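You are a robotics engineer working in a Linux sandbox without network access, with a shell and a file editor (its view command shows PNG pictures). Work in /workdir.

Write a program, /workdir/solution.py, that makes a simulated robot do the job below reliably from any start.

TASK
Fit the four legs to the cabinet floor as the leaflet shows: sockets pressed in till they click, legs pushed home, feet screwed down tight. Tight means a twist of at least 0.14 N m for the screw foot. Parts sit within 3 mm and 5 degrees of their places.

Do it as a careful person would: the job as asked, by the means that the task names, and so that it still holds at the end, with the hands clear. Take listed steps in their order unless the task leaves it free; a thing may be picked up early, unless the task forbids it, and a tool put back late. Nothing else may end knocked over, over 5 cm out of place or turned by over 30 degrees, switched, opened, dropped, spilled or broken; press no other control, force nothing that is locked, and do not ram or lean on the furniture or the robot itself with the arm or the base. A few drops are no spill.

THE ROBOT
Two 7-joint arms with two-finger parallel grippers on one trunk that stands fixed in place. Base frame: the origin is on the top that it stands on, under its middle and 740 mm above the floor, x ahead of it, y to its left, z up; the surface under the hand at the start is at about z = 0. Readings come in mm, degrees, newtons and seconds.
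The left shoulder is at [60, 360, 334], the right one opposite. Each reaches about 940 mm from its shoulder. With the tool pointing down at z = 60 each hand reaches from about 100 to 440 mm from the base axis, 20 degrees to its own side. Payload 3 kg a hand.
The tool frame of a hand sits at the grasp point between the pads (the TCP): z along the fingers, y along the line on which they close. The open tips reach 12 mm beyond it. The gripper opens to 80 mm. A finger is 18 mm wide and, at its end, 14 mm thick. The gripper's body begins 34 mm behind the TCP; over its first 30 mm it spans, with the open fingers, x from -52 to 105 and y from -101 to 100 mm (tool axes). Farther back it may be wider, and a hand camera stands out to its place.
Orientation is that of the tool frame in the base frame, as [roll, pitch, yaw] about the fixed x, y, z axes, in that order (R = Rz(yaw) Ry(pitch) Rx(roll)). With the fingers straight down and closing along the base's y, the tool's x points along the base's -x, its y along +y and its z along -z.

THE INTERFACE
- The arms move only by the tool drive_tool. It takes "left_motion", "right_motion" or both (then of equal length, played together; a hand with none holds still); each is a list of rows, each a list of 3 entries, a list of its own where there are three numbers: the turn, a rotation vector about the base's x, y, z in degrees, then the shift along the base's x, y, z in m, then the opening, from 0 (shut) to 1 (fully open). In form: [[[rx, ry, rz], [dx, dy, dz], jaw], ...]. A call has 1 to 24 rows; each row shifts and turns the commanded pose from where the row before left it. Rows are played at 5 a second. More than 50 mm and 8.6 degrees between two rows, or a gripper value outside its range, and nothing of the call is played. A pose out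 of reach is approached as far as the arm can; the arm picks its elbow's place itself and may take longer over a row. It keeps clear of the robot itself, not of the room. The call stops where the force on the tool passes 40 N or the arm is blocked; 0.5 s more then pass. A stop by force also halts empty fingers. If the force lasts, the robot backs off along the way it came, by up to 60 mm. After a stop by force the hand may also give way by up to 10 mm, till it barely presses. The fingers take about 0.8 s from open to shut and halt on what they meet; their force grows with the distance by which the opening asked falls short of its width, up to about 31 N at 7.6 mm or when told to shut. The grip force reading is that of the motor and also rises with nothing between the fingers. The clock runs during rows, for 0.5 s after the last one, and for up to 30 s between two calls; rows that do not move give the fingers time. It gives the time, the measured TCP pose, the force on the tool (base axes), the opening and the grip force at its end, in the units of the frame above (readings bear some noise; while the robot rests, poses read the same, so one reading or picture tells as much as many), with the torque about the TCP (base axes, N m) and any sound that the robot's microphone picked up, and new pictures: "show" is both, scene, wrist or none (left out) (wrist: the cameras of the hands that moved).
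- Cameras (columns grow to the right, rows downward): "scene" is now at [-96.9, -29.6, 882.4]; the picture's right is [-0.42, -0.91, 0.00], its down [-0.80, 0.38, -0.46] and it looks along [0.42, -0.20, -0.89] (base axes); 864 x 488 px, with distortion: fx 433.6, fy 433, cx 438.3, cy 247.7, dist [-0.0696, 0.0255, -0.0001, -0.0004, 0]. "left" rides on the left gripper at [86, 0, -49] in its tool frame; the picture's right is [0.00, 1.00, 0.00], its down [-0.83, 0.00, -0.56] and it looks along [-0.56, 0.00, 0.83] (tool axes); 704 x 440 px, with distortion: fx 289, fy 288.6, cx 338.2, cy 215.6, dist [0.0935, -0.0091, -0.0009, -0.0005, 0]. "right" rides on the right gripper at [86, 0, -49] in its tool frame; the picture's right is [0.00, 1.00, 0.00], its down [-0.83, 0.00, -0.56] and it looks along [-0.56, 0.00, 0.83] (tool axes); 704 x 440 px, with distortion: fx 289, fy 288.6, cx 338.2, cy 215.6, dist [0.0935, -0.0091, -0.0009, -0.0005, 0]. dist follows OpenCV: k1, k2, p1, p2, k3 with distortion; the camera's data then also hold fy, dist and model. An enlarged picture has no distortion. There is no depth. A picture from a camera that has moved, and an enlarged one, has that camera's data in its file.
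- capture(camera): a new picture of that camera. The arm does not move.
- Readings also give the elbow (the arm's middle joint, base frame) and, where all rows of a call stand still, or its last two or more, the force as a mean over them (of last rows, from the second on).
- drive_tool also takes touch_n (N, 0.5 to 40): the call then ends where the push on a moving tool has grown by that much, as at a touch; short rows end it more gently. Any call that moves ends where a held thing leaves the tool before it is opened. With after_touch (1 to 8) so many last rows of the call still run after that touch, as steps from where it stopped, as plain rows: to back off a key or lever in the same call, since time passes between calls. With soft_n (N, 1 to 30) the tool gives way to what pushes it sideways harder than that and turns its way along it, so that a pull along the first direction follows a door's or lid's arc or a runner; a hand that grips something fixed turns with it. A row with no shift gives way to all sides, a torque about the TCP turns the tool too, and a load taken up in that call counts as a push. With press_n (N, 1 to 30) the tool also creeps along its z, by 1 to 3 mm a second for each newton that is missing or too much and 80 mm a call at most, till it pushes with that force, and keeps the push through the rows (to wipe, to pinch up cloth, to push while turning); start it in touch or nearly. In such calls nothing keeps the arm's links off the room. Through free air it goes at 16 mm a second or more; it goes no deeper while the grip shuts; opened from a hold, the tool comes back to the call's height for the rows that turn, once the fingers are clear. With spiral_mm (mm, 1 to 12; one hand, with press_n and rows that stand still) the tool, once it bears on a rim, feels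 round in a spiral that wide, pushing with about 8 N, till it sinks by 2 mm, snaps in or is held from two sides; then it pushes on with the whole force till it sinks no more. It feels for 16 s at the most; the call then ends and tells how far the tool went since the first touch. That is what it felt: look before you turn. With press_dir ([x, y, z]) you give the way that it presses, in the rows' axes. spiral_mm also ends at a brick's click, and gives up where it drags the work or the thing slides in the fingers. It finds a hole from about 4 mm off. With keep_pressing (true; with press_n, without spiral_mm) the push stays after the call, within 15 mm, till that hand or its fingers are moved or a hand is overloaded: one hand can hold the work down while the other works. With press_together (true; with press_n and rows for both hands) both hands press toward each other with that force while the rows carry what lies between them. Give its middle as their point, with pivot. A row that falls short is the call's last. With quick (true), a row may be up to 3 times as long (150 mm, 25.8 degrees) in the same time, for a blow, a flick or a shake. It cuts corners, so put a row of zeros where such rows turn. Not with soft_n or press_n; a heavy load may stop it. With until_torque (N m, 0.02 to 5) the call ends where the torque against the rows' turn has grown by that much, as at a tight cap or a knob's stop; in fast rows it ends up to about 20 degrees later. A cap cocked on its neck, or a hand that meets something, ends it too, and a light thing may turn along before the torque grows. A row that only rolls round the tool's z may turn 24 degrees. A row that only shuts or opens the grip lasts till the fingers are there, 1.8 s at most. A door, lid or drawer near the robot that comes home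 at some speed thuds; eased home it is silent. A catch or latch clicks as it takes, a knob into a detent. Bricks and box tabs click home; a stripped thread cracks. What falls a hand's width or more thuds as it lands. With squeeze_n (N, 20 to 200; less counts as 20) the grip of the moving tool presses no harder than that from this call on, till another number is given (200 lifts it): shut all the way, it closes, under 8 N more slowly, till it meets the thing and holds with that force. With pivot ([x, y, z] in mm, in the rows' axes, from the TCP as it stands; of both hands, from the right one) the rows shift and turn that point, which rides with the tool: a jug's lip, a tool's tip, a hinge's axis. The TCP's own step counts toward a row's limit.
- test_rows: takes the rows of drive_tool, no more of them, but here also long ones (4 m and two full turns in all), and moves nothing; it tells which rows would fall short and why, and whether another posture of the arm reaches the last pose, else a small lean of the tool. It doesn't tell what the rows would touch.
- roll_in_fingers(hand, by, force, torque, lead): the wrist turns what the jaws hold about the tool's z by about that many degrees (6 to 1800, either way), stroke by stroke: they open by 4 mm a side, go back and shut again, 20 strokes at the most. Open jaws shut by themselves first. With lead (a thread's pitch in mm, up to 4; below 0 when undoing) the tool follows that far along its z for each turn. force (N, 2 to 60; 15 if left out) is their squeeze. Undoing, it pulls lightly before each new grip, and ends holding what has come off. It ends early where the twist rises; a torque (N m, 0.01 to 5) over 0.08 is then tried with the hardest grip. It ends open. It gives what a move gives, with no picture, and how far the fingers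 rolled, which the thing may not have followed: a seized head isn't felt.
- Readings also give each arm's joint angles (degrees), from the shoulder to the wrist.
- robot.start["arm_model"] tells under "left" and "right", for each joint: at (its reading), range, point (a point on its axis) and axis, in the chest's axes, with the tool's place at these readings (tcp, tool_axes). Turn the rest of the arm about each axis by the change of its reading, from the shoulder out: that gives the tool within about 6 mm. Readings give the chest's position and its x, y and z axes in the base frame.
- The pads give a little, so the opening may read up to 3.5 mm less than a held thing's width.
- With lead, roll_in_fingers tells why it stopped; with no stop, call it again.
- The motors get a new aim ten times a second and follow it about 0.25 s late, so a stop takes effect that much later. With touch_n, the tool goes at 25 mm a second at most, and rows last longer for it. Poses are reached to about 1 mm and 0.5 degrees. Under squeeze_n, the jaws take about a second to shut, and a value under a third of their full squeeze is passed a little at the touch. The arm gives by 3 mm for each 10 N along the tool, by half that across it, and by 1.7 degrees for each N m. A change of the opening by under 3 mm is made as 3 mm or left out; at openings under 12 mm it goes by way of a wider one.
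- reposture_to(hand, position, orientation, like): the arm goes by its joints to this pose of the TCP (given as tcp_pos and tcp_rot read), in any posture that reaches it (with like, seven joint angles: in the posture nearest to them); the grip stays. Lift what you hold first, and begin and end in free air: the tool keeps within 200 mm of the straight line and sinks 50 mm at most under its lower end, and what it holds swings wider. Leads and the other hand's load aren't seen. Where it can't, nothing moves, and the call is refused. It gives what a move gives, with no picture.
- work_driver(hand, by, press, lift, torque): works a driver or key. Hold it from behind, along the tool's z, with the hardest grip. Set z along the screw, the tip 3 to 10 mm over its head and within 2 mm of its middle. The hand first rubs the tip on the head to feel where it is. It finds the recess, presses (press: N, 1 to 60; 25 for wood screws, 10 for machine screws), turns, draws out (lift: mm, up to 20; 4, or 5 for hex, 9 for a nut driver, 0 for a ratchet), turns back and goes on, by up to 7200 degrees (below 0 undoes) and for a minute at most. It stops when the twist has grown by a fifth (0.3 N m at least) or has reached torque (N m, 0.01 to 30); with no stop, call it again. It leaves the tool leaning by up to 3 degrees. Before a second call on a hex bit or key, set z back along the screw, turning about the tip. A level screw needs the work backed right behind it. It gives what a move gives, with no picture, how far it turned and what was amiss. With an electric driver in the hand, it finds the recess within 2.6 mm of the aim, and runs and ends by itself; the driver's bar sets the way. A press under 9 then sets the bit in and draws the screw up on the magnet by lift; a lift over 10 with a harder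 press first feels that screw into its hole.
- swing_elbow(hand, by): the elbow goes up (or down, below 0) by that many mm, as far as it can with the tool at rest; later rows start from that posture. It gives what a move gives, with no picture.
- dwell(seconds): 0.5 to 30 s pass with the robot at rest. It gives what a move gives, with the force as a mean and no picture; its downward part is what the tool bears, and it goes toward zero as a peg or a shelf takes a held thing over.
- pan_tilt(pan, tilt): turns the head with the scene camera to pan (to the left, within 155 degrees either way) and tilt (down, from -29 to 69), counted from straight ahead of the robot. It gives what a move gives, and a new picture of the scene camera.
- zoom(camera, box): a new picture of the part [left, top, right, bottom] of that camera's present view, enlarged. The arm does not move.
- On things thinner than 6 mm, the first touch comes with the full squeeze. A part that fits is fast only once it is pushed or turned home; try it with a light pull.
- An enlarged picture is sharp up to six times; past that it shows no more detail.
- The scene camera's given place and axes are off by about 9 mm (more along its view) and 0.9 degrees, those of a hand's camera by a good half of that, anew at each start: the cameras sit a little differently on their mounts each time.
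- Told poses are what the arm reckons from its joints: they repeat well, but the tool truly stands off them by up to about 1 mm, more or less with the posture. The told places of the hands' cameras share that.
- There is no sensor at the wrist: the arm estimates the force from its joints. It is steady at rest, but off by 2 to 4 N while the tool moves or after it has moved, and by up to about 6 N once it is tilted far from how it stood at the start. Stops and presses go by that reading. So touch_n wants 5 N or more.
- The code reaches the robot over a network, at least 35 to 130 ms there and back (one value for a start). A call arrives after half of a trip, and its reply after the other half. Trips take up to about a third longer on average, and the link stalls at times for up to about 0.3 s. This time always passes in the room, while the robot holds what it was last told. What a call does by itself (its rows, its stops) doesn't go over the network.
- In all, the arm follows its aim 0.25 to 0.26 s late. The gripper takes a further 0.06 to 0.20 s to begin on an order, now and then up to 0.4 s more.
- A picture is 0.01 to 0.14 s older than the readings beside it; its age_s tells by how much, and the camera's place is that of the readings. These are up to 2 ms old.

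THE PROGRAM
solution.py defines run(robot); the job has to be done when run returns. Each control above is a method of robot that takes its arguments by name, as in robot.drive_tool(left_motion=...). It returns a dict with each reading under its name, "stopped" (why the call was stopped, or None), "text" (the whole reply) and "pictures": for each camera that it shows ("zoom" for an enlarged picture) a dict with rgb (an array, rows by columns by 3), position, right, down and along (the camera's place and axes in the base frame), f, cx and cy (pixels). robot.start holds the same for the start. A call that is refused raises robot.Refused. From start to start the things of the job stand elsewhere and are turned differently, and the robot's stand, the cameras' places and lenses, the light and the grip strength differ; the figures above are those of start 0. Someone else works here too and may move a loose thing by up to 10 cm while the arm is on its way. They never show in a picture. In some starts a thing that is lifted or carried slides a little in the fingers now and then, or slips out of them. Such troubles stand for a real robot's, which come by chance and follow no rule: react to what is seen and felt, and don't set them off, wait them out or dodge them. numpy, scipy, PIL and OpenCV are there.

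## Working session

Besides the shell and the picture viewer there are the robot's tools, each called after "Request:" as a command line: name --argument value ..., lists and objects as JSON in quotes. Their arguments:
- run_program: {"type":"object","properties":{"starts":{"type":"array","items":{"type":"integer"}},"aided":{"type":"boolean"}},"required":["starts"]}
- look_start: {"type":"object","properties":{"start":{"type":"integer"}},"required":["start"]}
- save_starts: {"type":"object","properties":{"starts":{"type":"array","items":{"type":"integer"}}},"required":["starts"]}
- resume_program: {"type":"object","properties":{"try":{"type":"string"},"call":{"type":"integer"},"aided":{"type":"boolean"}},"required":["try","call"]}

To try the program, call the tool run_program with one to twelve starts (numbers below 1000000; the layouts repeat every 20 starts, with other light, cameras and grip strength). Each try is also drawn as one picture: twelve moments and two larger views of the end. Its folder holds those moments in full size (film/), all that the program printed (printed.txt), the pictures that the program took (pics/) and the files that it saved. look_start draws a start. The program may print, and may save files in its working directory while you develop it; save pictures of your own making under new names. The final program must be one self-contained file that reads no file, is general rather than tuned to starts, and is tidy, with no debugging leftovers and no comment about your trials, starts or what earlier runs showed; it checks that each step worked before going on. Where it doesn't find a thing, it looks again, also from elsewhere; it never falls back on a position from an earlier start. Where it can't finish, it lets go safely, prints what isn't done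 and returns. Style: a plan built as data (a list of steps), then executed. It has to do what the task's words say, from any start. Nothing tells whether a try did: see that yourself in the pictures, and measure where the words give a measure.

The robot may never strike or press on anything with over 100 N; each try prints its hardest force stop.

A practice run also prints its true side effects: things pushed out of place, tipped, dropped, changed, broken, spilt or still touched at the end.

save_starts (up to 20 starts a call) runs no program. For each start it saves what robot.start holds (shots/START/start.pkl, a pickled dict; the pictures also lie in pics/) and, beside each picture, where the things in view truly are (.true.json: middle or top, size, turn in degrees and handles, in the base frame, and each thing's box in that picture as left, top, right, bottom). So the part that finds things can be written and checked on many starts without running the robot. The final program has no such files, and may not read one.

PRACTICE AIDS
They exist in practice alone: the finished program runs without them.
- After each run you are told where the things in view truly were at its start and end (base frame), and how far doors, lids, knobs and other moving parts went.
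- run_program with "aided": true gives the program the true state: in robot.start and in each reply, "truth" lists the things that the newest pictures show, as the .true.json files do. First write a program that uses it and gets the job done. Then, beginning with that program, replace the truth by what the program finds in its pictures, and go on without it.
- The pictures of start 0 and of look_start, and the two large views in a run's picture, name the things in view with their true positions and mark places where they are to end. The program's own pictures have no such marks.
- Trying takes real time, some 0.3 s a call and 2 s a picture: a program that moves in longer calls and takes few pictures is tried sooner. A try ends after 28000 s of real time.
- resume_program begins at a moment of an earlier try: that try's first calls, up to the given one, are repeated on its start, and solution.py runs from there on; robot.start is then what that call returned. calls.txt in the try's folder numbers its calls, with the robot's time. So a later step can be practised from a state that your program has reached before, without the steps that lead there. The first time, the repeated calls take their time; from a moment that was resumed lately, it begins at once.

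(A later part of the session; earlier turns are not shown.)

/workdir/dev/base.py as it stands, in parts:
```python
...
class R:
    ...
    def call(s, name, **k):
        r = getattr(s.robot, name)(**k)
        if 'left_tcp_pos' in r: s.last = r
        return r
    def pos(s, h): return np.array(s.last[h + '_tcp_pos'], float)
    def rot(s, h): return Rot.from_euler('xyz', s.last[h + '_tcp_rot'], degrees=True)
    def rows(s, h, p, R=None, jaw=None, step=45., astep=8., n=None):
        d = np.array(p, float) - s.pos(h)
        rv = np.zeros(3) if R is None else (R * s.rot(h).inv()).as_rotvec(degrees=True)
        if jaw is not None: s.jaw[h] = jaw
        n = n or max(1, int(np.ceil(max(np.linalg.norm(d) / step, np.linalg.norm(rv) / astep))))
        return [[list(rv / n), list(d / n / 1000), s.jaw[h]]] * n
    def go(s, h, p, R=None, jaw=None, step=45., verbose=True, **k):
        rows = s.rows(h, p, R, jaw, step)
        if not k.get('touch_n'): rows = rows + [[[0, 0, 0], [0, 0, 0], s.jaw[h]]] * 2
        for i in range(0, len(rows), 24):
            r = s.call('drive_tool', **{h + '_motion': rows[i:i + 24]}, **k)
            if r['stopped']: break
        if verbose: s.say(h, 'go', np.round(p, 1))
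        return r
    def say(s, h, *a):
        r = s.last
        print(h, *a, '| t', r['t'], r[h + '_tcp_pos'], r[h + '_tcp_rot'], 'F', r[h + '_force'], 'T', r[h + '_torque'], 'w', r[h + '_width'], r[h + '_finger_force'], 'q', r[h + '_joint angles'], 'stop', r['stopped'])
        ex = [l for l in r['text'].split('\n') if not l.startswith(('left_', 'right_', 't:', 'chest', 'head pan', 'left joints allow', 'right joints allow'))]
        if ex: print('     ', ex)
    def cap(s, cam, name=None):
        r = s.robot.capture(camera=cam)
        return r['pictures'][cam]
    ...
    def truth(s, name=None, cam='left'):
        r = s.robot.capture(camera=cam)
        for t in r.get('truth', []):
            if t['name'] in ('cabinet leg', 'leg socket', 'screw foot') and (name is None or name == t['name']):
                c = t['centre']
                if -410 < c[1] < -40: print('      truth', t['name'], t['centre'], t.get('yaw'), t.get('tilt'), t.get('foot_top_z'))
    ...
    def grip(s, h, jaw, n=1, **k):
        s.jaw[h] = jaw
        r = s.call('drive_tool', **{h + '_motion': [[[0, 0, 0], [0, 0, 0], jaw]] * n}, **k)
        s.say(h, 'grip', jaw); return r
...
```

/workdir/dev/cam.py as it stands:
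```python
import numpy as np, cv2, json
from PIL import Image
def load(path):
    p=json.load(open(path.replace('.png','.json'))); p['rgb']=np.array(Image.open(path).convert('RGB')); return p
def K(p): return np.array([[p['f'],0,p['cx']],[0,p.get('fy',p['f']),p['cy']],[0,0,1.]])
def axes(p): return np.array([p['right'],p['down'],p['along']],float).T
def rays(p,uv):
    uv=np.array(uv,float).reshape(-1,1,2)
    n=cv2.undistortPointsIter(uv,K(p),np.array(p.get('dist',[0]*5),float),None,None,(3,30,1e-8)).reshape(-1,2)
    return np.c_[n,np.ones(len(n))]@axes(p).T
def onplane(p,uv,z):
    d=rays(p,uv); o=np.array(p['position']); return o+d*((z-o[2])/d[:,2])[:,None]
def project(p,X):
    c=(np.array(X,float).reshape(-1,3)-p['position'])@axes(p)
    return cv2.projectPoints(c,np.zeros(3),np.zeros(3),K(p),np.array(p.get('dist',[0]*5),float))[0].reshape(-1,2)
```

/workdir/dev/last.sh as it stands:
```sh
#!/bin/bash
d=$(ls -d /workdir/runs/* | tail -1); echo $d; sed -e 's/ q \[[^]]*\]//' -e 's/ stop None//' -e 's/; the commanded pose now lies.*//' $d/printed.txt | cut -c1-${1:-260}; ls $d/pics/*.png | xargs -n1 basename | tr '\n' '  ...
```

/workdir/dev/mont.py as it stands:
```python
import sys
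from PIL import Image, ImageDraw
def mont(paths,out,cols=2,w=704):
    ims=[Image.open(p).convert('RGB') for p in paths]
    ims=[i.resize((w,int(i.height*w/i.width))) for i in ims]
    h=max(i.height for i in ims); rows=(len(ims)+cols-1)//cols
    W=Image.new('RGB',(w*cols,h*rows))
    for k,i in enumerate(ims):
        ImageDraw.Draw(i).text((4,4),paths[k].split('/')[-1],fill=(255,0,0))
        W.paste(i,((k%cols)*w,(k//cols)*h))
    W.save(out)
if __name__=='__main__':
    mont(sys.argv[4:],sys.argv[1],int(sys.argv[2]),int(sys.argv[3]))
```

```bash
/workdir/dev/last.sh 1200; cd /workdir; d=$(ls -d runs/* | tail -1); python3 dev/mont.py pics/m.png 2 900 $d/pics/*zoom.png
```

```text
/workdir/runs/010_start0
left go [430 -60 330] | t 1.6 [430.0, -59.9, 330.0] [-180.0, 0.0, -179.9] F [-0.8, -0.7, -1.1] T [0.17, -0.01, 0.07] w 79.9 0.1
right go [ 330 -530  330] | t 2.9 [329.4, -530.2, 329.9] [179.9, 0.0, -180.0] F [0.9, -1.3, 3.7] T [-0.02, 0.24, -0.12] w 79.9 0.1
right go [ 380 -480  330] | t 6.5 [380.8, -479.6, 330.2] [-179.9, 49.9, -90.0] F [0.6, -2.3, 3.8] T [-0.09, 0.05, 0.14] w 79.9 0.0
left go [ 380 -150  230] | t 8.2 [380.0, -150.4, 230.1] [-180.0, 0.0, -179.9] F [0.2, 0.8, 0.7] T [0.06, 0.19, -0.03] w 79.9 0.1
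left go [ 380 -150  230] | t 11.7 [379.7, -150.3, 230.3] [-180.0, -0.1, 89.6] F [-0.1, -0.1, 0.7] T [0.07, 0.04, 0.06] w 79.9 0.1
left go [ 380 -150  230] | t 15.2 [380.2, -150.6, 230.6] [-180.0, 0.1, 0.0] F [0.1, 0.9, -1.0] T [-0.05, 0.07, -0.05] w 79.9 0.1
{'stopped': None, 'text': 'left hand would fall short: row 5, 6, 7, 8 (row 5: the arm is stretched; short by 27.0 mm and 0.0 degrees; no clear posture reaches the last pose from here)', 'left hand would fall short': 'row 5, 6, 7, 8 (row 5: the arm is stretched; short by 27.0 mm and 0.0 degrees; no clear posture reaches the last pose from here)', 'pictures': {}}
000_left.png 000_right.png 000_scene.png 006_right.png 007_zoom.png 010_right.png 011_zoom.png 013_right.png 014_zoom.png 
```

View /workdir/pics/m.png

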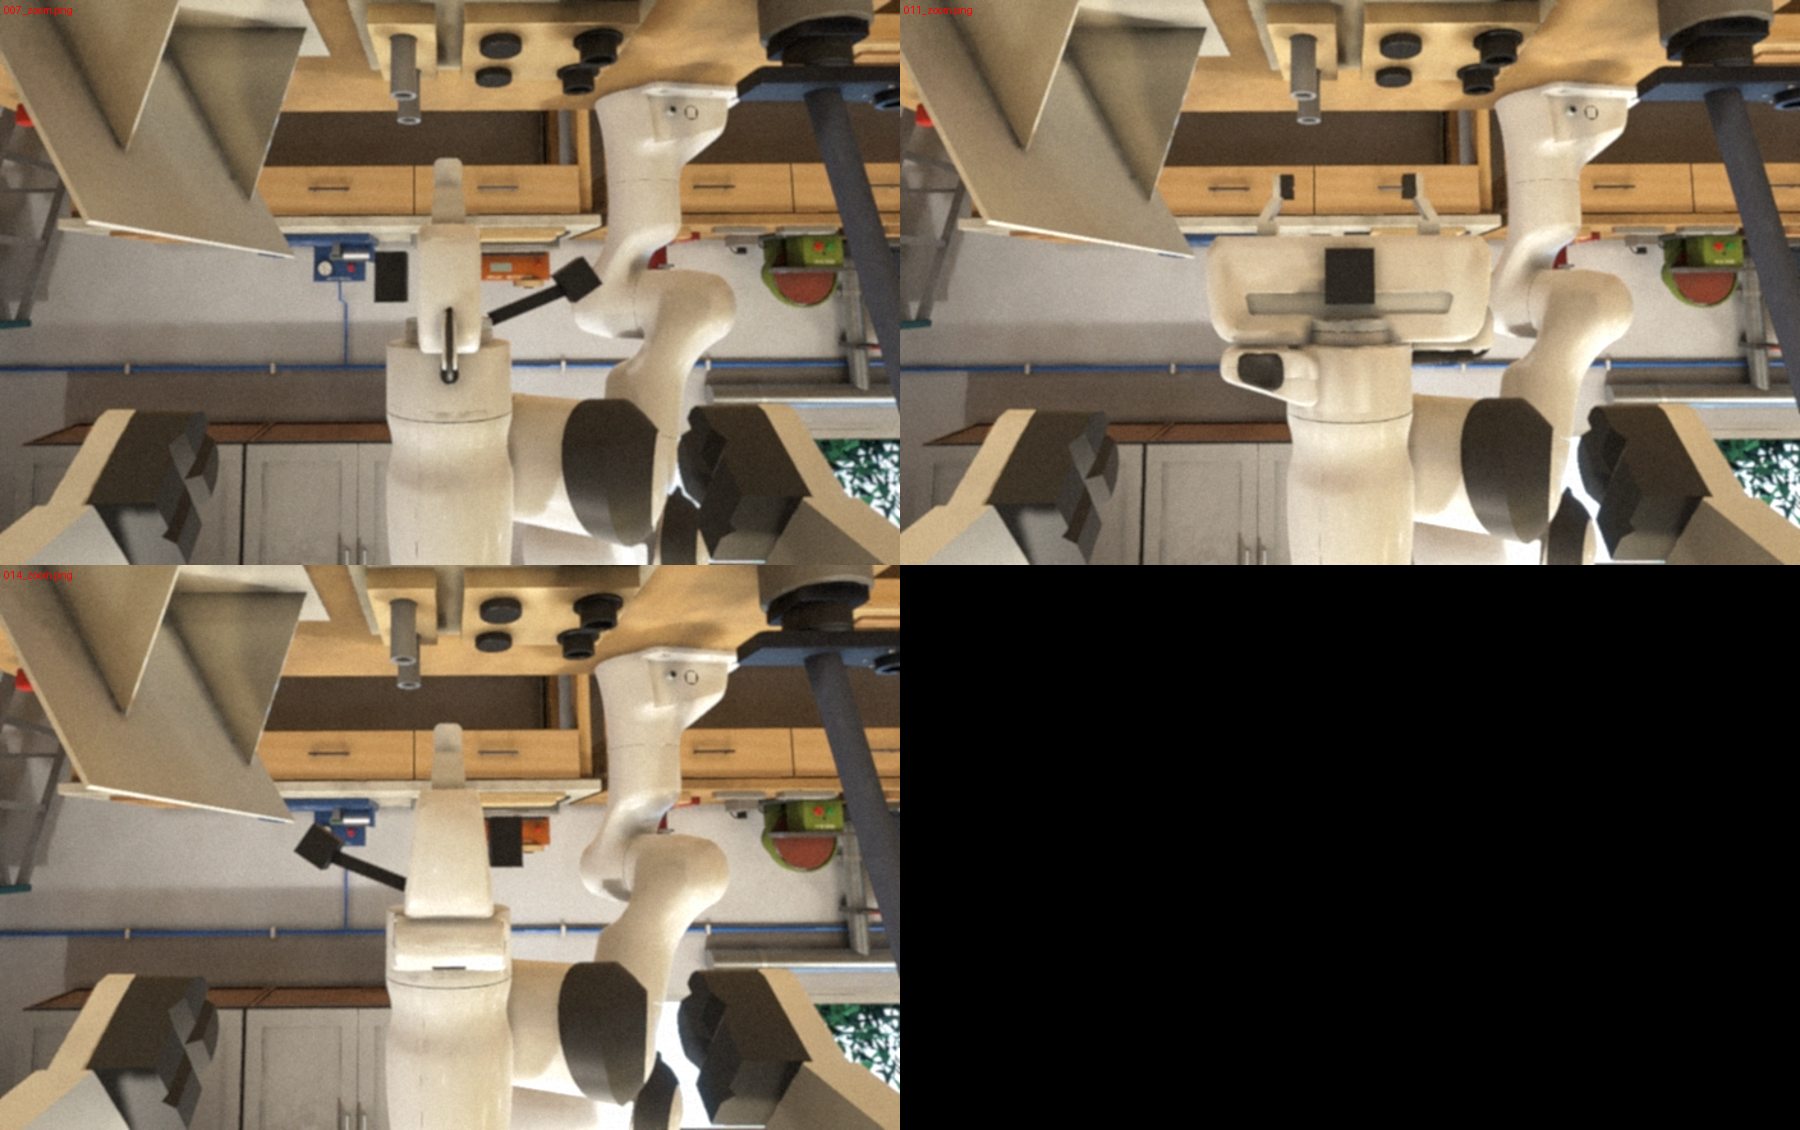

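```bash
cd /workdir/dev; python3 -c "
from cam import *
np.set_printoptions(suppress=True,precision=1,linewidth=200)
def pl(p,uv,y):
    uv=np.array(uv,float)*704/900
    d=rays(p,uv); o=np.array(p['position']); X=o+d*((y-o[1])/d[:,1])[:,None]; return X-[380,-150,230]
p=load('../runs/010_start0/pics/007_zoom.png')
print('finger',pl(p,[[436,158],[461,158]],-200))
print('cam',pl(p,[[580,257],[602,283],[574,303],[553,276],[490,320]],-163))
print('box',pl(p,[[376,252],[407,252],[375,302],[407,302]],-165))
print('body',pl(p,[[420,226],[478,226],[421,350],[477,350]],-245))
print('wrist',pl(p,[[388,342],[510,342],[388,420],[510,420],[657,440],[600,400],[600,542]],-150))
p=load('../runs/010_start0/pics/011_zoom.png')
print('cam',pl(p,[[1326-900,250],[1375-900,250],[1326-900,303]],-250))
print('body',pl(p,[[1207-900,240],[1491-900,240],[1213-900,340],[1221-900,375],[1300-900,403]],-170))
"

```

```text
finger [[  9.1 -50.  -13.3]
 [ -7.2 -50.  -13.3]]
cam [[ -91.8  -13.    49.5]
 [-106.9  -13.    67.7]
 [ -87.   -13.    81.6]
 [ -72.6  -13.    62.9]
 [ -28.2  -13.    93.5]]
box [[ 51.7 -15.   46.4]
 [ 30.  -15.   46.4]
 [ 51.9 -15.   81.2]
 [ 29.6 -15.   81.2]]
body [[ 16.9 -95.   35.5]
 [-16.  -95.   35.5]
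 [ 15.8 -95.  104.6]
 [-15.2 -95.  104.5]]
wrist [[  44.     0.   110.2]
 [ -43.4    0.   109.9]
 [  43.3    0.   164.4]
 [ -42.9    0.   164.2]
 [-146.3    0.   177.6]
 [-106.8    0.   150.2]
 [-104.5    0.   246. ]]
cam [[  13.3 -100.    49.4]
 [ -14.  -100.    49.3]
 [  13.1 -100.    78.6]]
body [[ 99.2 -20.   38.5]
 [-98.1 -20.   38. ]
 [ 93.2 -20.  106.9]
 [ 87.2 -20.  130.2]
 [ 33.4 -20.  148.6]]
```

```bash
cd /workdir/dev; cat > kin2.py <<'EOF'
import numpy as np, pickle
from scipy.spatial.transform import Rotation as Rot
d=pickle.load(open('/workdir/shots/0/start.pkl','rb'))
M=d['arm_model']; CH=np.array([0,0,334.])
def down(yaw=0.0, tilt=0.0):
    return (Rot.from_euler('z', yaw, degrees=True) * Rot.from_euler('y', tilt, degrees=True) * Rot.from_euler('xyz', [180, 0, 180], degrees=True)).as_matrix()
def rod(a,th):
    K=np.array([[0,-a[2],a[1]],[a[2],0,-a[0]],[-a[1],a[0],0]])
    return np.eye(3)+np.sin(th)[:,None,None]*K+(1-np.cos(th))[:,None,None]*(K@K)
def fk(h,Q):
    m=M[h]; Q=np.atleast_2d(Q); n=len(Q); R=np.tile(np.eye(3),(n,1,1)); t=np.zeros((n,3)); P=[];A=[]
    for i in range(7):
        p=np.array(m['point'][i]); a=np.array(m['axis'][i]); a=a/np.linalg.norm(a)
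        P.append(R@p+t+CH); A.append(R@a)
        r=rod(a,np.radians(Q[:,i]-m['at'][i]))
        t=t+np.einsum('nij,nj->ni',R,p-r@p); R=R@r
    return R@np.array(m['tcp'])+t+CH, R@np.array(m['tool_axes']).T, np.stack(P,1), np.stack(A,1)
def ik(h,p,R,Q,it=40,mar=3):
    lo,hi=np.array(M[h]['range']).T; Q=Q.copy()
    for _ in range(it):
        T,Rr,P,A=fk(h,Q)
        e=np.c_[p-T,200*Rot.from_matrix(R@Rr.transpose(0,2,1)).as_rotvec()]
        J=np.concatenate([np.cross(A,T[:,None]-P),200*A],2).transpose(0,2,1)
        dq=np.einsum('nji,nj->ni',J,np.linalg.solve(J@J.transpose(0,2,1)+100*np.eye(6),e[...,None])[...,0])
        dq=np.degrees(dq); dq*=np.minimum(1,25/(np.abs(dq).max(1,keepdims=True)+1e-9))
        Q=np.clip(Q+dq,lo+mar,hi-mar)
    return Q,np.linalg.norm(e,axis=1)
def seeds(h,n=200,seed=0):
    lo,hi=np.array(M[h]['range']).T
    return np.random.default_rng(seed).uniform(lo,hi,(n,7))
def margin(h,Q):
    lo,hi=np.array(M[h]['range']).T
    return np.minimum(Q-lo,hi-Q).min(1)
EOF
cat > search.py <<'EOF'
from kin2 import *
import sys
np.set_printoptions(suppress=True,precision=0,linewidth=200)
def hand_spheres():
    S=[]
    for y in np.linspace(-82,82,9):
        for b in (54,88): S.append([0,y,-b,19])
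    S+= [[90,0,-65,19],[-41,0,-55,14],[-41,0,-72,14]]
    for b in (130,150,180,210,250): S.append([0,0,-b,45])
    return np.array(S,float)
HS=hand_spheres()
def clear(h,Q,dx,target):
    T,R,P,A=fk(h,Q)
    C=[T[:,None]+np.einsum('nij,kj->nki',R,HS[:,:3])]; r=[HS[:,3]]
    for u in np.linspace(0,1,6): C.append((P[:,4]*(1-u)+P[:,3]*u)[:,None]); r.append([62])
    for u in (-60,60): C.append((P[:,4]+A[:,5]*u)[:,None]); r.append([52])
    for u in (-50,50): C.append((P[:,3]+A[:,3]*u)[:,None]); r.append([60])
    C=np.concatenate(C,1); r=np.concatenate(r)
    def box(lo,hi):
        lo=np.array(lo)+[dx,0,0]; hi=np.array(hi)+[dx,0,0]
        return np.linalg.norm(np.maximum(0,np.maximum(lo-C,C-hi)),axis=2)-r
    D=[C[...,2]-r-12,box([206,-401,0],[436,-51,31]),box([180,-7,0],[465,160,36]),box([180,-612,0],[465,-445,36]),
       box([492,-790,0],[700,-290,40]),box([530,-790,0],[700,-290,150]),box([560,-790,0],[700,-290,265]),box([530,-265,0],[720,155,60]),box([570,-265,0],[720,155,265])]
    for x in (251,391):
        for y in (-96,-356):
            if (x,y)==target: continue
            ax=np.hypot(C[...,0]-x-dx,C[...,1]-y)
            D.append(np.hypot(np.maximum(0,ax-14),np.maximum(0,C[...,2]-112))-r)
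            D.append(np.hypot(np.maximum(0,ax-23),np.maximum(0,np.abs(C[...,2]-120)-8))-r)
    room=np.min(D,axis=(0,2))
    sp=[]
    for c,rr in (([60,360],90),([60,-360],90),([-20,0],60)):
        sp.append(np.hypot(np.hypot(C[...,0]-c[0],C[...,1]-c[1]),np.maximum(0,C[...,2]-(334 if c[1] else 900)))-r-rr)
    return room,np.min(sp,axis=(0,2))
if __name__=='__main__':
  for name,t in (('NL',(251,-96)),('FL',(391,-96)),('NR',(251,-356)),('FR',(391,-356))):
    for h in ('left','right'):
        for az in range(-180,180,15):   # direction in which the tool points
            out=[]
            for dx in (0,50):
                R=down(az+180,87); p=np.array([t[0]+dx,t[1],88.])-R[:,2]*2
                Q,e=ik(h,p,R,seeds(h,150)); Q=Q[e<1]
                if not len(Q): break
                room,selfc=clear(h,Q,dx,t); m=margin(h,Q)
                ok=(room>3)&(selfc>-10)
                if not ok.any(): break
                sc=np.where(ok,np.minimum(m,30)+np.minimum(room,10)+np.minimum(selfc,30)*.3-np.abs(Q[:,2])*.02,-99); i=sc.argmax()
                out.append(f'{Q[i]} m{m[i]:.0f} room{room[i]:.0f} self{selfc[i]:.0f} elbow{fk(h,Q[i])[2][0,3]}')
            if len(out)==2: print(name,h,az,' | '.join(out),flush=True)
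EOF
time python3 search.py
```

```text
NL left -120 [ 51.  34.  -6. 137. 105.  88.  10.] m37 room6 self130 elbow[222. 176. 550.] | [ 35.  37.   4. 130.  97.  83.  13.] m44 room6 self166 elbow[265. 209. 539.]
NL left -105 [ 50.  31.  -3. 144. 123.  86.   5.] m30 room8 self125 elbow[212. 182. 562.] | [ 34.  34.   8. 138. 114.  79.   6.] m36 room8 self155 elbow[256. 216. 552.]
NL left -90 [-17.  61.  55. 144. 124.  49. -30.] m30 room6 self110 elbow[365. 382. 448.] | [ 32.  32.  13. 144. 133.  78.  -1.] m30 room6 self139 elbow[251. 220. 560.]
NL left -75 [-16.  63.  54. 148. 141.  62. -44.] m23 room8 self92 elbow[371. 379. 433.] | [-21.  66.  56. 143. 137.  53. -42.] m27 room8 self141 elbow[372. 409. 419.]
NL left -60 [-13.  68.  53. 152. 153.  79. -53.] m11 room6 self82 elbow[379. 365. 406.] | [-17.  67.  54. 147. 151.  72. -51.] m13 room6 self125 elbow[376. 387. 413.]
NL left -45 [ -8.  76.  53. 152. 161.  99. -60.] m3 room3 self19 elbow[385. 338. 363.] | [  79.   30.   -5.  148. -151.   84.    1.] m13 room5 self21 elbow[113. 137. 567.]
NL left 30 [ 69.  50.  23. 106. -73. 113. -18.] m49 room6 self-3 elbow[133.  75. 477.] | [ 66.  50.  21. 106. -77. 110. -20.] m49 room6 self5 elbow[150.  81. 479.]
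NL right -120 [ 58.  46.  -1. 108.  -3. 113.  -2.] m53 room6 self93 elbow[ 213. -120.  494.] | [ 55.  49.  -3. 101.  -7. 117.  -6.] m50 room6 self109 elbow[ 230. -121.  477.]
NL right -105 [ 64.  45.  -1. 110. -13. 111.  -6.] m54 room8 self62 elbow[ 186. -108.  499.] | [ 60.  48.  -1. 104. -17. 114.  -9.] m51 room8 self82 elbow[ 206. -110.  486.]
NL right -90 [ 64.  43.   5. 114. -24. 109.  -6.] m56 room6 self54 elbow[ 175. -108.  507.] | [ 64.  45.   0. 110. -27. 110. -11.] m54 room6 self59 elbow[ 183. -106.  498.]
NL right -75 [ 66.  41.   9. 119. -34. 107.  -6.] m55 room8 self42 elbow[ 159. -109.  518.] | [ 71.  42.  -1. 117. -36. 104. -13.] m57 room8 self31 elbow[ 152. -103.  514.]
NL right -60 [ 32.  55.  47. 123. -58. 125.   9.] m44 room6 self30 elbow[ 275. -156.  471.] | [ 70.  39.   4. 125. -48. 100. -11.] m49 room6 self31 elbow[ 143. -112.  530.]
NL right -45 [ 18.  74.  63. 129. -78. 145.  14.] m25 room5 self-9 elbow[ 337. -195.  387.] | [ 17.  65.  59. 130. -83. 138.   4.] m34 room5 self28 elbow[ 332. -205.  428.]
NL right 0 [   4.   80.   56.  163. -148.  155.  -26.] m11 room10 self-7 elbow[ 374. -272.  344.] | [ 91.  28.  -8. 157. -96.  84.   5.] m17 room10 self8 elbow[  67. -140.  575.]
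NL right 15 [  23.   49.   50.  167. -129.  128.   -6.] m7 room9 self3 elbow[ 289. -197.  500.] | [  56.   29.   19.  164. -121.  101.    5.] m10 room9 self23 elbow[ 159. -162.  574.]
NL right 30 [  5. -80. 128. 165. -95.  20.  37.] m9 room6 self6 elbow[-264. -321.  340.] | [ -20.  -67.  129.  163. -113.   44.   43.] m11 room6 self5 elbow[-211. -193.  408.]
FL left -105 [ 38.  38.  -3. 127. 110.  84.  15.] m47 room8 self171 elbow[267. 203. 532.] | [ 40.  42.  -9. 119. 108.  86.  20.] m55 room8 self175 elbow[276. 195. 515.]
FL left -90 [ 36.  35.   2. 134. 127.  79.   8.] m37 room6 self161 elbow[258. 210. 546.] | [ 39.  38.  -4. 127. 125.  80.  14.] m39 room6 self170 elbow[265. 202. 533.]
FL left -75 [-15.  55.  51. 134. 132.  53. -23.] m32 room8 self160 elbow[356. 374. 471.] | [ -1.  45.  38. 130. 132.  60.  -9.] m32 room8 self167 elbow[332. 316. 509.]
FL left -60 [-31.  82.  60. 136. 144.  50. -57.] m17 room6 self153 elbow[370. 462. 338.] | [-24.  70.  58. 131. 144.  52. -43.] m20 room6 self165 elbow[373. 423. 402.]
FL right -105 [ 53.  54.  -1.  91. -26. 118. -15.] m45 room8 self120 elbow[ 243. -117.  452.] | [ 48.  59.   1.  82. -32. 122. -18.] m40 room8 self147 elbow[ 268. -125.  427.]
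FL right -90 [ 60.  50.  -3. 100. -34. 111. -19.] m49 room6 self86 elbow[ 212. -107.  474.] | [ 54.  54.  -1.  93. -40. 113. -22.] m45 room6 self115 elbow[ 239. -115.  455.]
FL right -75 [ 59.  46.   2. 109. -47. 105. -17.] m53 room8 self80 elbow[ 202. -115.  496.] | [ 54.  48.   3. 104. -52. 107. -20.] m51 room8 self108 elbow[ 229. -123.  482.]
FL right -60 [ 63.  41.   1. 119. -57.  98. -16.] m55 room6 self63 elbow[ 180. -118.  518.] | [ 58.  43.   1. 115. -62.  98. -19.] m56 room6 self87 elbow[ 205. -124.  507.]
NR right 75 [ 35.  80. -59. 155.  79. 150. -33.] m19 room8 self-8 elbow[ 361. -234.  347.] | [ 35.  72. -60. 153.  85. 145. -20.] m21 room8 self41 elbow[ 358. -240.  393.]
NR right 90 [ 32.  68. -58. 150.  68. 135. -31.] m24 room6 self12 elbow[ 359. -254.  411.] | [ 33.  66. -59. 145.  73. 136. -22.] m29 room6 self58 elbow[ 355. -254.  425.]
NR right 105 [ 32.  61. -56. 145.  58. 126. -29.] m29 room8 self36 elbow[ 349. -259.  447.] | [-12.  33. -20. 143.  47.  98.  -3.] m31 room8 self81 elbow[ 289. -435.  555.]
NR right 120 [ -1.  35. -26. 144.  38.  99.  -9.] m30 room6 self62 elbow[ 300. -399.  552.] | [-43.  34.  13. 139.  28.  90.  10.] m35 room6 self107 elbow[ 251. -511.  552.]
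FR right 60 [-28.  29.  -8. 154.  85.  91.  -2.] m20 room6 self89 elbow[ 251. -475.  573.] | [-25.  30.  -6. 148.  90.  90.   2.] m26 room6 self123 elbow[ 263. -466.  567.]
FR right 75 [ 24.  51. -52. 145.  88. 125.  -3.] m29 room8 self128 elbow[ 341. -308.  493.] | [-20.  33. -11. 140.  77.  94.   6.] m34 room8 self150 elbow[ 281. -455.  554.]
FR right 90 [-48.  34.  15. 140.  53.  85.  11.] m34 room6 self145 elbow[ 237. -527.  552.] | [-14.  37. -14. 131.  66. 100.   8.] m43 room6 self165 elbow[ 302. -442.  538.]
FR right 105 [-23.  36.  -4. 131.  49.  98.   8.] m43 room8 self165 elbow[ 290. -466.  541.] | [-40.  40.  14. 124.  44.  92.  18.] m50 room8 self174 elbow[ 276. -517.  523.]
real	0m9.403s
user	0m9.487s
sys	0m0.044s
```

```bash
cd /workdir; cat >> dev/base.py <<'EOF'
    def repo(s, h, p, R, like=None):
        k = {} if like is None else {'like': [float(x) for x in like]}
        s.call('reposture_to', hand=h, position=[float(x) for x in p], orientation=[float(x) for x in R.as_euler('xyz', degrees=True)], **k)
        s.say(h, 'repo', np.round(p, 1))
    def test(s, h, *poses):
        p0, R0 = s.pos(h), s.rot(h); rows = []
        for p, R in poses:
            rows.append([list((R * R0.inv()).as_rotvec(degrees=True)), list((np.array(p) - p0) / 1000), s.jaw[h]]); p0, R0 = np.array(p), R
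        return s.robot.test_rows(**{h + '_motion': rows})['text']
EOF
cat > dev/e6.py <<'EOF'
def run(robot):
    s = R(robot); h = 'left'; s.jaw[h] = 0
    H = np.array([251, -97, 0.])
    s.grip(h, 0.72)
    s.go(h, H + [0, 0, 230])
    Rh = down(70, 84); a = Rh.as_matrix()[:, 2]
    G = H + [0, 0, 84]
    s.repo(h, G - 60 * a + [0, 0, 130], Rh, [50, 20, -3, 140, 118, 90, 5])
    s.cap('scene')
    s.go(h, G - 45 * a + [0, 0, 30], Rh, jaw=0.55, step=20)
    s.go(h, G - 45 * a, Rh, step=10, show='wrist')
    s.go(h, G - 2 * a, Rh, step=10, show='wrist')
    s.grip(h, 0, show='both')
    s.truth()
    s.jaw['right'] = 0.75
    s.go('right', [380, -400, 280], down(30))
    s.go('right', H + [60, -120, 260], down(70))
    F = H + [0, 0, 125]
    for b in (0, 10, 20, 30, 40):
        for th in (-40, -20, 0, 20, 40):
            Rs = down(70 + th, -b); z = Rs.as_matrix()[:, 2]
            print(b, th, s.test('right', (F - 100 * z, Rs), (F, Rs)))
EOF
cat dev/base.py dev/e6.py > solution.py
```

```text
(no output)
```

Request:
resume_program --try "runs/008_start0" --call 152 --aided true

```text
start 0: the program ran to its end; ended at 290 s after 36 calls; force stops 0; side effects: legs leg2 is still touched; picture: runs/011_start0/film.png
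truly, at the start (base frame, mm): cabinet leg middle [426.0, 124.0, 62.0], turned -90.0 degrees; cabinet leg middle [426.0, 29.0, 62.0], turned -90.0 degrees; cabinet leg middle [426.0, -481.0, 62.0], turned -90.0 degrees; cabinet leg middle [426.0, -576.0, 62.0], turned -90.0 degrees; leg socket middle [216.0, 124.0, 44.0], turned -90.0 degrees; screw foot middle [321.0, 124.0, 35.0], turned -90.0 degrees; leg socket middle [216.0, 29.0, 44.0], turned -90.0 degrees; screw foot middle [321.0, 29.0, 35.0], turned -90.0 degrees; screw foot middle [321.0, -481.0, 35.0], turned -90.0 degrees; leg socket middle [216.0, -576.0, 44.0], turned -90.0 degrees; screw foot middle [321.0, -576.0, 35.0], turned -90.0 degrees; carton leaflet middle [626.0, -55.0, 133.0], turned 90.0 degrees; legs leaflet middle [589.0, -570.0, 133.0], turned -90.0 degrees; cabinet floor middle [321.0, -226.0, 22.0], turned -90.0 degrees; legs kit board middle [321.0, -226.0, 18.0], turned -90.0 degrees
truly, at the end (base frame, mm): cabinet leg middle [426.0, 124.0, 62.0], turned -90.0 degrees; cabinet leg middle [251.0, -97.0, 75.0], turned -126.0 degrees; cabinet leg middle [426.0, -481.0, 62.0], turned -90.0 degrees; cabinet leg middle [426.0, -576.0, 62.0], turned -90.0 degrees; leg socket middle [216.0, 124.0, 44.0], turned -90.0 degrees; screw foot middle [321.0, 124.0, 35.0], turned -90.0 degrees; leg socket middle [251.0, -97.0, 39.0], turned -90.0 degrees; screw foot middle [250.0, -97.0, 112.0], turned -89.0 degrees; leg socket middle [216.0, -481.0, 44.0], turned -90.0 degrees; screw foot middle [321.0, -481.0, 35.0], turned -90.0 degrees; leg socket middle [216.0, -576.0, 44.0], turned -90.0 degrees; screw foot middle [321.0, -576.0, 35.0], turned -90.0 degrees; cabinet floor middle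 [322.0, -227.0, 22.0], turned -90.0 degrees; legs kit board middle [321.0, -226.0, 18.0], turned -90.0 degrees; carton leaflet middle [626.0, -55.0, 133.0], turned 90.0 degrees
 -49.0] stop None
0 -40 every row is in reach
0 -20 every row is in reach
0 0 every row is in reach
0 20 every row is in reach
0 40 every row is in reach
10 -40 every row is in reach
10 -20 every row is in reach
10 0 every row is in reach
10 20 every row is in reach
10 40 every row is in reach
20 -40 right hand would fall short: row 1, 2 (row 1: joint 2, 4 at its end (1 is at the shoulder); short by 46.0 mm and 14.0 degrees; another posture of the arm reaches the last pose)
20 -20 right hand would fall short: row 1, 2 (row 1: joint 2, 4 at its end (1 is at the shoulder); short by 43.0 mm and 9.0 degrees; another posture of the arm reaches the last pose)
20 0 right hand would fall short: row 1, 2 (row 1: joint 2, 4 at its end (1 is at the shoulder); short by 28.0 mm and 5.0 degrees; another posture of the arm reaches the last pose)
20 20 every row is in reach
20 40 every row is in reach
30 -40 right hand would fall short: row 1, 2 (row 1: joint 2, 4 at its end (1 is at the shoulder); short by 88.0 mm and 30.0 degrees; another posture of the arm reaches the last pose)
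30 -20 right hand would fall short: row 1, 2 (row 1: joint 2, 4 at its end (1 is at the shoulder); short by 76.0 mm and 20.0 degrees; another posture of the arm reaches the last pose)
30 0 right hand would fall short: row 1, 2 (row 1: joint 2, 4 at its end (1 is at the shoulder); short by 59.0 mm and 16.0 degrees; another posture of the arm reaches the last pose)
30 20 right hand would fall short: row 1, 2 (row 1: joint 4 at its end (1 is at the shoulder); short by 38.0 mm and 13.0 degrees; another posture of the arm reaches the last pose)
30 40 every row is in reach
40 -40 right hand would fall short: row 1, 2 (row 1: joint 2, 4 at its end (1 is at the shoulder); short by 110.0 mm and 39.0 degrees; another posture of the arm reaches the last pose)
40 -20 right hand would fall short: row 1, 2 (row 1: joint 2, 4 at its end (1 is at the shoulder); short by 93.0 mm and 30.0 degrees; no clear posture reaches the last pose from here; it does with the tool turned by [-7.0, -9.0, -10.0] degrees about the base axes)
40 0 right hand would fall short: row 1, 2 (row 1: joint 2, 4 at its end (1 is at the shoulder); short by 74.0 mm and 25.0 degrees; another posture of the arm reaches the last pose)
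40 20 right hand would fall short: row 1, 2 (row 1: joint 2, 4 at its end (1 is at the shoulder); short by 51.0 mm and 23.0 degrees; another posture of the arm reaches the last pose)
40 40 every row is in reach
```

```bash
cd /workdir; d=$(ls -d runs/* | tail -1); cat $d/printed.txt | cut -c1-330; python3 dev/mont.py pics/m.png 2 800 $d/pics/*.png
```

```text
left grip 0.72 | t 270.3 [251.5, -98.3, 120.9] [180.0, 0.1, -50.0] F [-0.1, -0.1, 1.1] T [0.01, 0.03, -0.03] w 57.6 0.0 q [6.9, 25.2, 57.4, 136.0, -37.6, 35.9, -136.3] stop None
left go [251. -97. 230.] | t 271.8 [251.0, -94.8, 222.4] [179.9, 0.0, -50.0] F [-0.2, -0.4, -0.3] T [0.13, -0.08, 0.04] w 57.6 0.1 q [-23.9, 11.5, 91.3, 136.3, -16.2, 45.1, -151.0] stop None
left repo [271.4 -40.9 220.3] | t 276.6 [272.0, -40.7, 220.6] [178.7, -84.2, -108.6] F [-0.6, -4.5, -6.6] T [-0.51, 0.7, -0.32] w 57.6 0.0 q [28.6, 2.8, 10.7, 154.6, 105.7, 76.8, 21.8] stop None
left go [266.3 -54.9 118.7] | t 278.9 [266.0, -55.3, 118.2] [-179.4, -83.7, -110.6] F [-0.2, -2.6, -5.0] T [-0.3, 0.6, -0.17] w 43.6 0.0 q [33.9, 23.3, 6.7, 147.2, 108.5, 78.0, 8.2] stop None
left go [266.3 -54.9  88.7] | t 280.4 [266.1, -55.4, 89.0] [-178.8, -84.2, -111.2] F [0.1, -4.5, -4.6] T [-0.32, 0.61, -0.29] w 43.6 0.0 q [33.6, 29.4, 6.5, 144.5, 108.3, 79.2, 4.9] stop None
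left go [251.7 -95.1  84.2] | t 282.4 [251.9, -94.5, 83.6] [-178.9, -84.2, -111.2] F [1.0, -2.3, -4.6] T [-0.19, 0.66, -0.23] w 43.6 0.0 q [36.2, 31.7, 9.8, 141.1, 113.4, 76.5, 4.8] stop None
left grip 0 | t 283.3 [252.1, -94.5, 83.8] [-178.7, -83.9, -111.3] F [1.4, -3.3, -4.3] T [-0.23, 0.64, -0.27] w 26.6 30.8 q [36.3, 31.5, 9.8, 141.2, 113.4, 76.1, 4.9] stop None
      truth cabinet leg [251.0, -97.0, 75.0] -126.0 1 [37.0, 112.0]
      truth leg socket [251.0, -97.0, 39.0] -90.0 0 [20.0, 57.0]
      truth screw foot [250.0, -97.0, 112.0] -90.0 1 [95.0, 128.0]
right go [ 380 -400  280] | t 286.4 [380.0, -399.5, 280.4] [179.9, 0.2, -150.1] F [-2.3, -2.2, 1.8] T [0.32, -0.24, -0.01] w 60.1 0.0 q [-10.3, -38.3, 3.3, 162.2, 2.6, 56.0, -39.1] stop None
right go [ 311. -217.  260.] | t 288.5 [311.2, -217.3, 259.8] [-179.9, -0.2, -109.9] F [-2.7, 0.2, 3.2] T [0.04, -0.18, -0.13] w 60.1 0.2 q [17.8, -45.1, 13.3, 168.7, 11.1, 56.2, -49.0] stop None
0 -40 every row is in reach
0 -20 every row is in reach
0 0 every row is in reach
0 20 every row is in reach
0 40 every row is in reach
10 -40 every row is in reach
10 -20 every row is in reach
10 0 every row is in reach
10 20 every row is in reach
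10 40 every row is in reach
20 -40 right hand would fall short: row 1, 2 (row 1: joint 2, 4 at its end (1 is at the shoulder); short by 46.0 mm and 14.0 degrees; another posture of the arm reaches the last pose)
20 -20 right hand would fall short: row 1, 2 (row 1: joint 2, 4 at its end (1 is at the shoulder); short by 43.0 mm and 9.0 degrees; another posture of the arm reaches the last pose)
20 0 right hand would fall short: row 1, 2 (row 1: joint 2, 4 at its end (1 is at the shoulder); short by 28.0 mm and 5.0 degrees; another posture of the arm reaches the last pose)
20 20 every row is in reach
20 40 every row is in reach
30 -40 right hand would fall short: row 1, 2 (row 1: joint 2, 4 at its end (1 is at the shoulder); short by 88.0 mm and 30.0 degrees; another posture of the arm reaches the last pose)
30 -20 right hand would fall short: row 1, 2 (row 1: joint 2, 4 at its end (1 is at the shoulder); short by 76.0 mm and 20.0 degrees; another posture of the arm reaches the last pose)
30 0 right hand would fall short: row 1, 2 (row 1: joint 2, 4 at its end (1 is at the shoulder); short by 59.0 mm and 16.0 degrees; another posture of the arm reaches the last pose)
30 20 right hand would fall short: row 1, 2 (row 1: joint 4 at its end (1 is at the shoulder); short by 38.0 mm and 13.0 degrees; another posture of the arm reaches the last pose)
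30 40 every row is in reach
40 -40 right hand would fall short: row 1, 2 (row 1: joint 2, 4 at its end (1 is at the shoulder); short by 110.0 mm and 39.0 degrees; another posture of the arm reaches the last pose)
40 -20 right hand would fall short: row 1, 2 (row 1: joint 2, 4 at its end (1 is at the shoulder); short by 93.0 mm and 30.0 degrees; no clear posture reaches the last pose from here; it does with the tool turned by [-7.0, -9.0, -10.0] degrees about the base axes)
40 0 right hand would fall short: row 1, 2 (row 1: joint 2, 4 at its end (1 is at the shoulder); short by 74.0 mm and 25.0 degrees; another posture of the arm reaches the last pose)
40 20 right hand would fall short: row 1, 2 (row 1: joint 2, 4 at its end (1 is at the shoulder); short by 51.0 mm and 23.0 degrees; another posture of the arm reaches the last pose)
40 40 every row is in reach
```

View /workdir/pics/m.png

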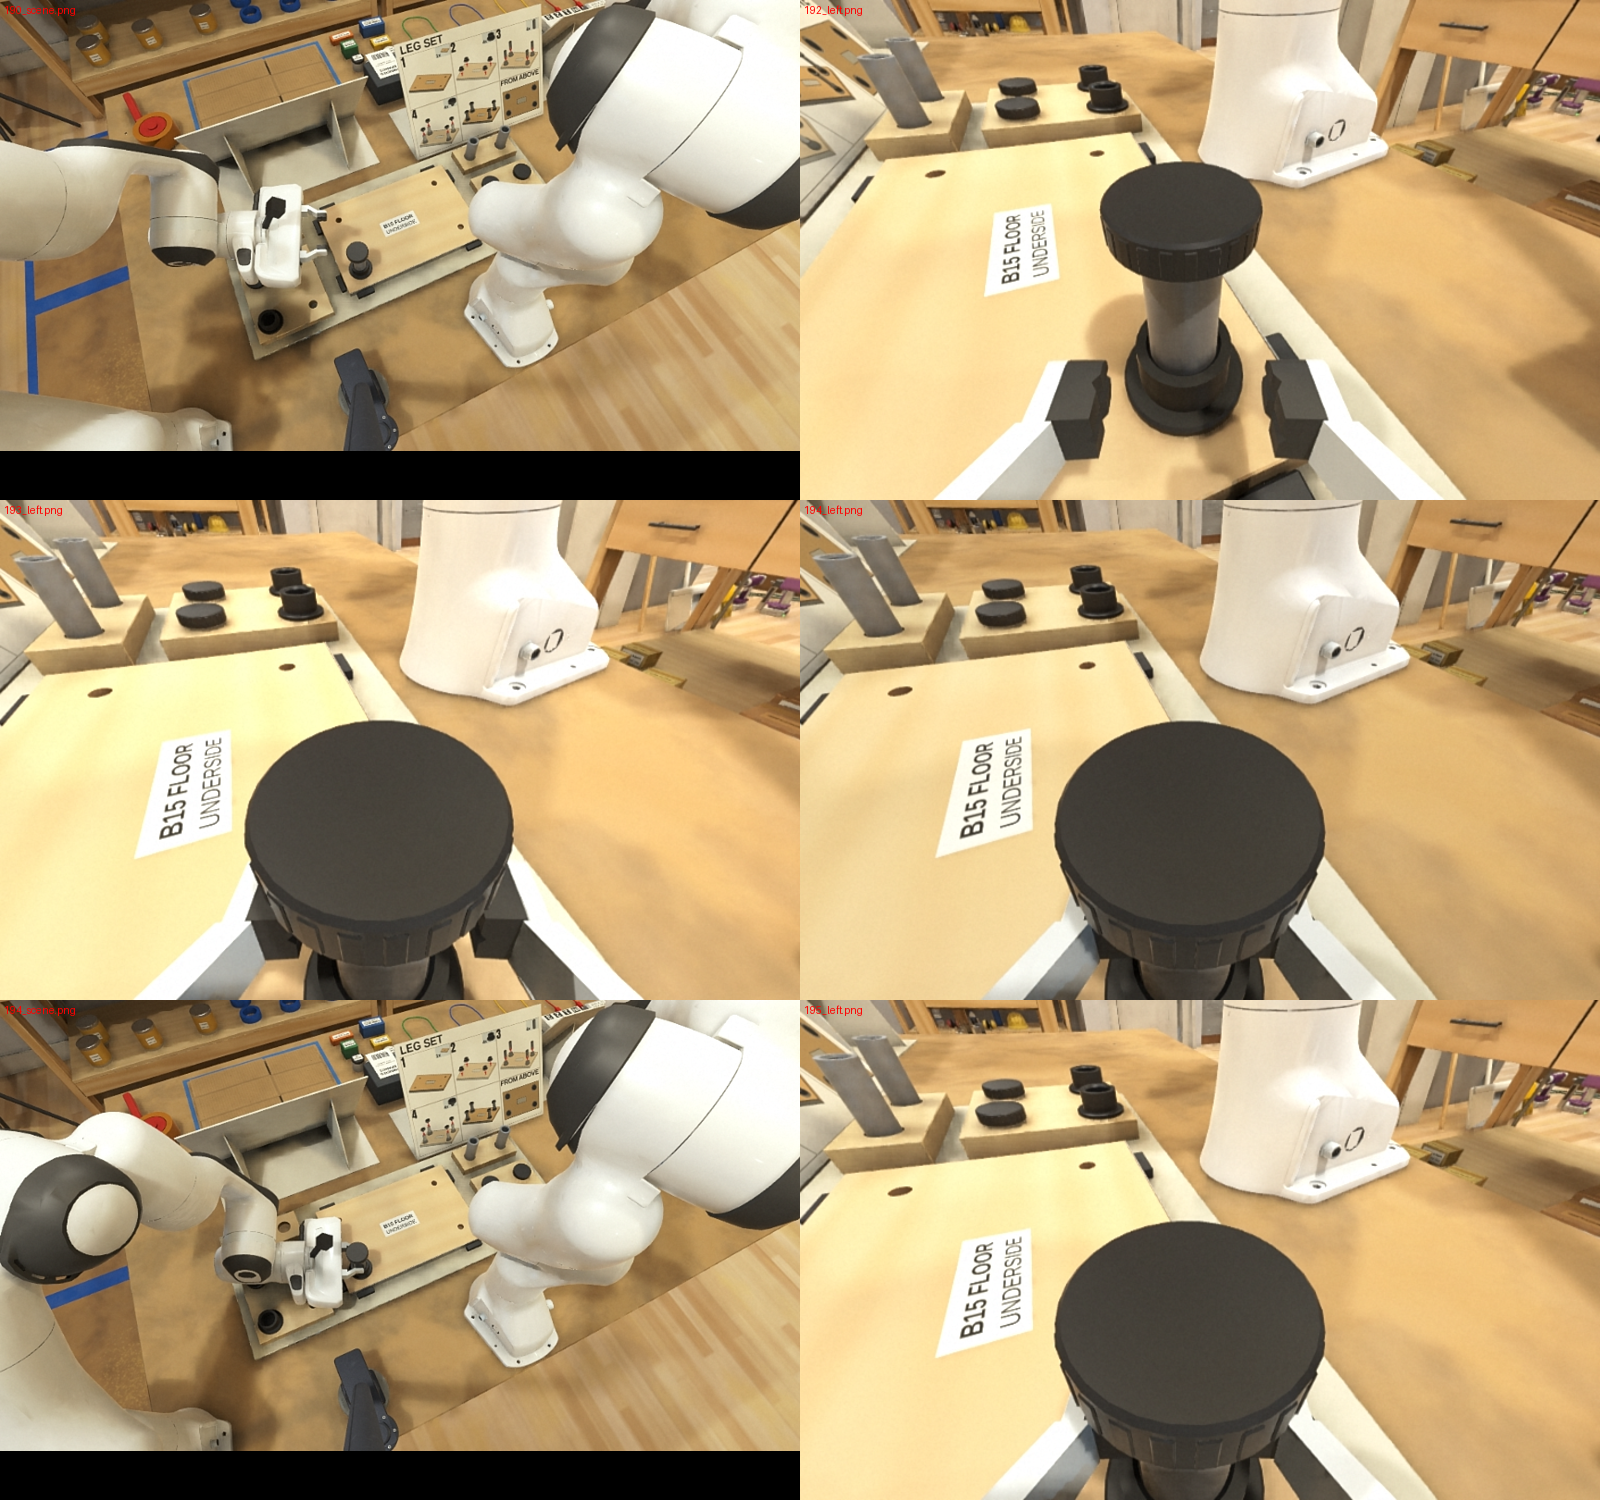

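```bash
cd /workdir; cat runs/011_start0/calls.txt | sed -n 153,170p | tr '\n' ';'; cat > dev/e7.py <<'EOF'
def run(robot):
    s = R(robot); h = 'right'; s.jaw['left'] = 0; s.jaw[h] = 0.75
    H = np.array([251, -97, 0.])
    F = H + [0, 0, 127]
    for k in range(3):
        Rs = down(70 + 45, -20); z = Rs.as_matrix()[:, 2]
        if k == 0:
            s.go(h, F - 70 * z, Rs)
        s.go(h, F, Rs, step=15)
        s.grip(h, 0, show='both' if k == 0 else 'none')
        s.say('left')
        for i in range(10):
            r = s.call('drive_tool', right_motion=[[[0, 0, -3], [0, 0, 0], 0]])
            print(k, i, r['t'], 'R', r['right_tcp_pos'], r['right_tcp_rot'], r['right_force'], r['right_torque'], 'L', r['left_tcp_rot'], r['left_force'], r['left_torque'], r['stopped'], r.get('heard'))
            if i % 5 == 4: s.truth()
        s.grip(h, 0.75)
        s.say('left')
        s.truth()
EOF
cat dev/base.py dev/e7.py > solution.py
```

```text
153 270.3 s drive_tool;154 271.8 s drive_tool;155 276.6 s reposture_to;156 276.7 s capture;157 278.9 s drive_tool;158 280.4 s drive_tool;159 282.4 s drive_tool;160 283.3 s drive_tool;161 283.4 s capture;162 286.4 s drive_tool;163 288.5 s drive_tool;164 288.6 s test_rows;165 288.6 s test_rows;166 288.7 s test_rows;167 288.7 s test_rows;168 288.8 s test_rows;169 288.8 s test_rows;170 288.8 s test_rows;
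```

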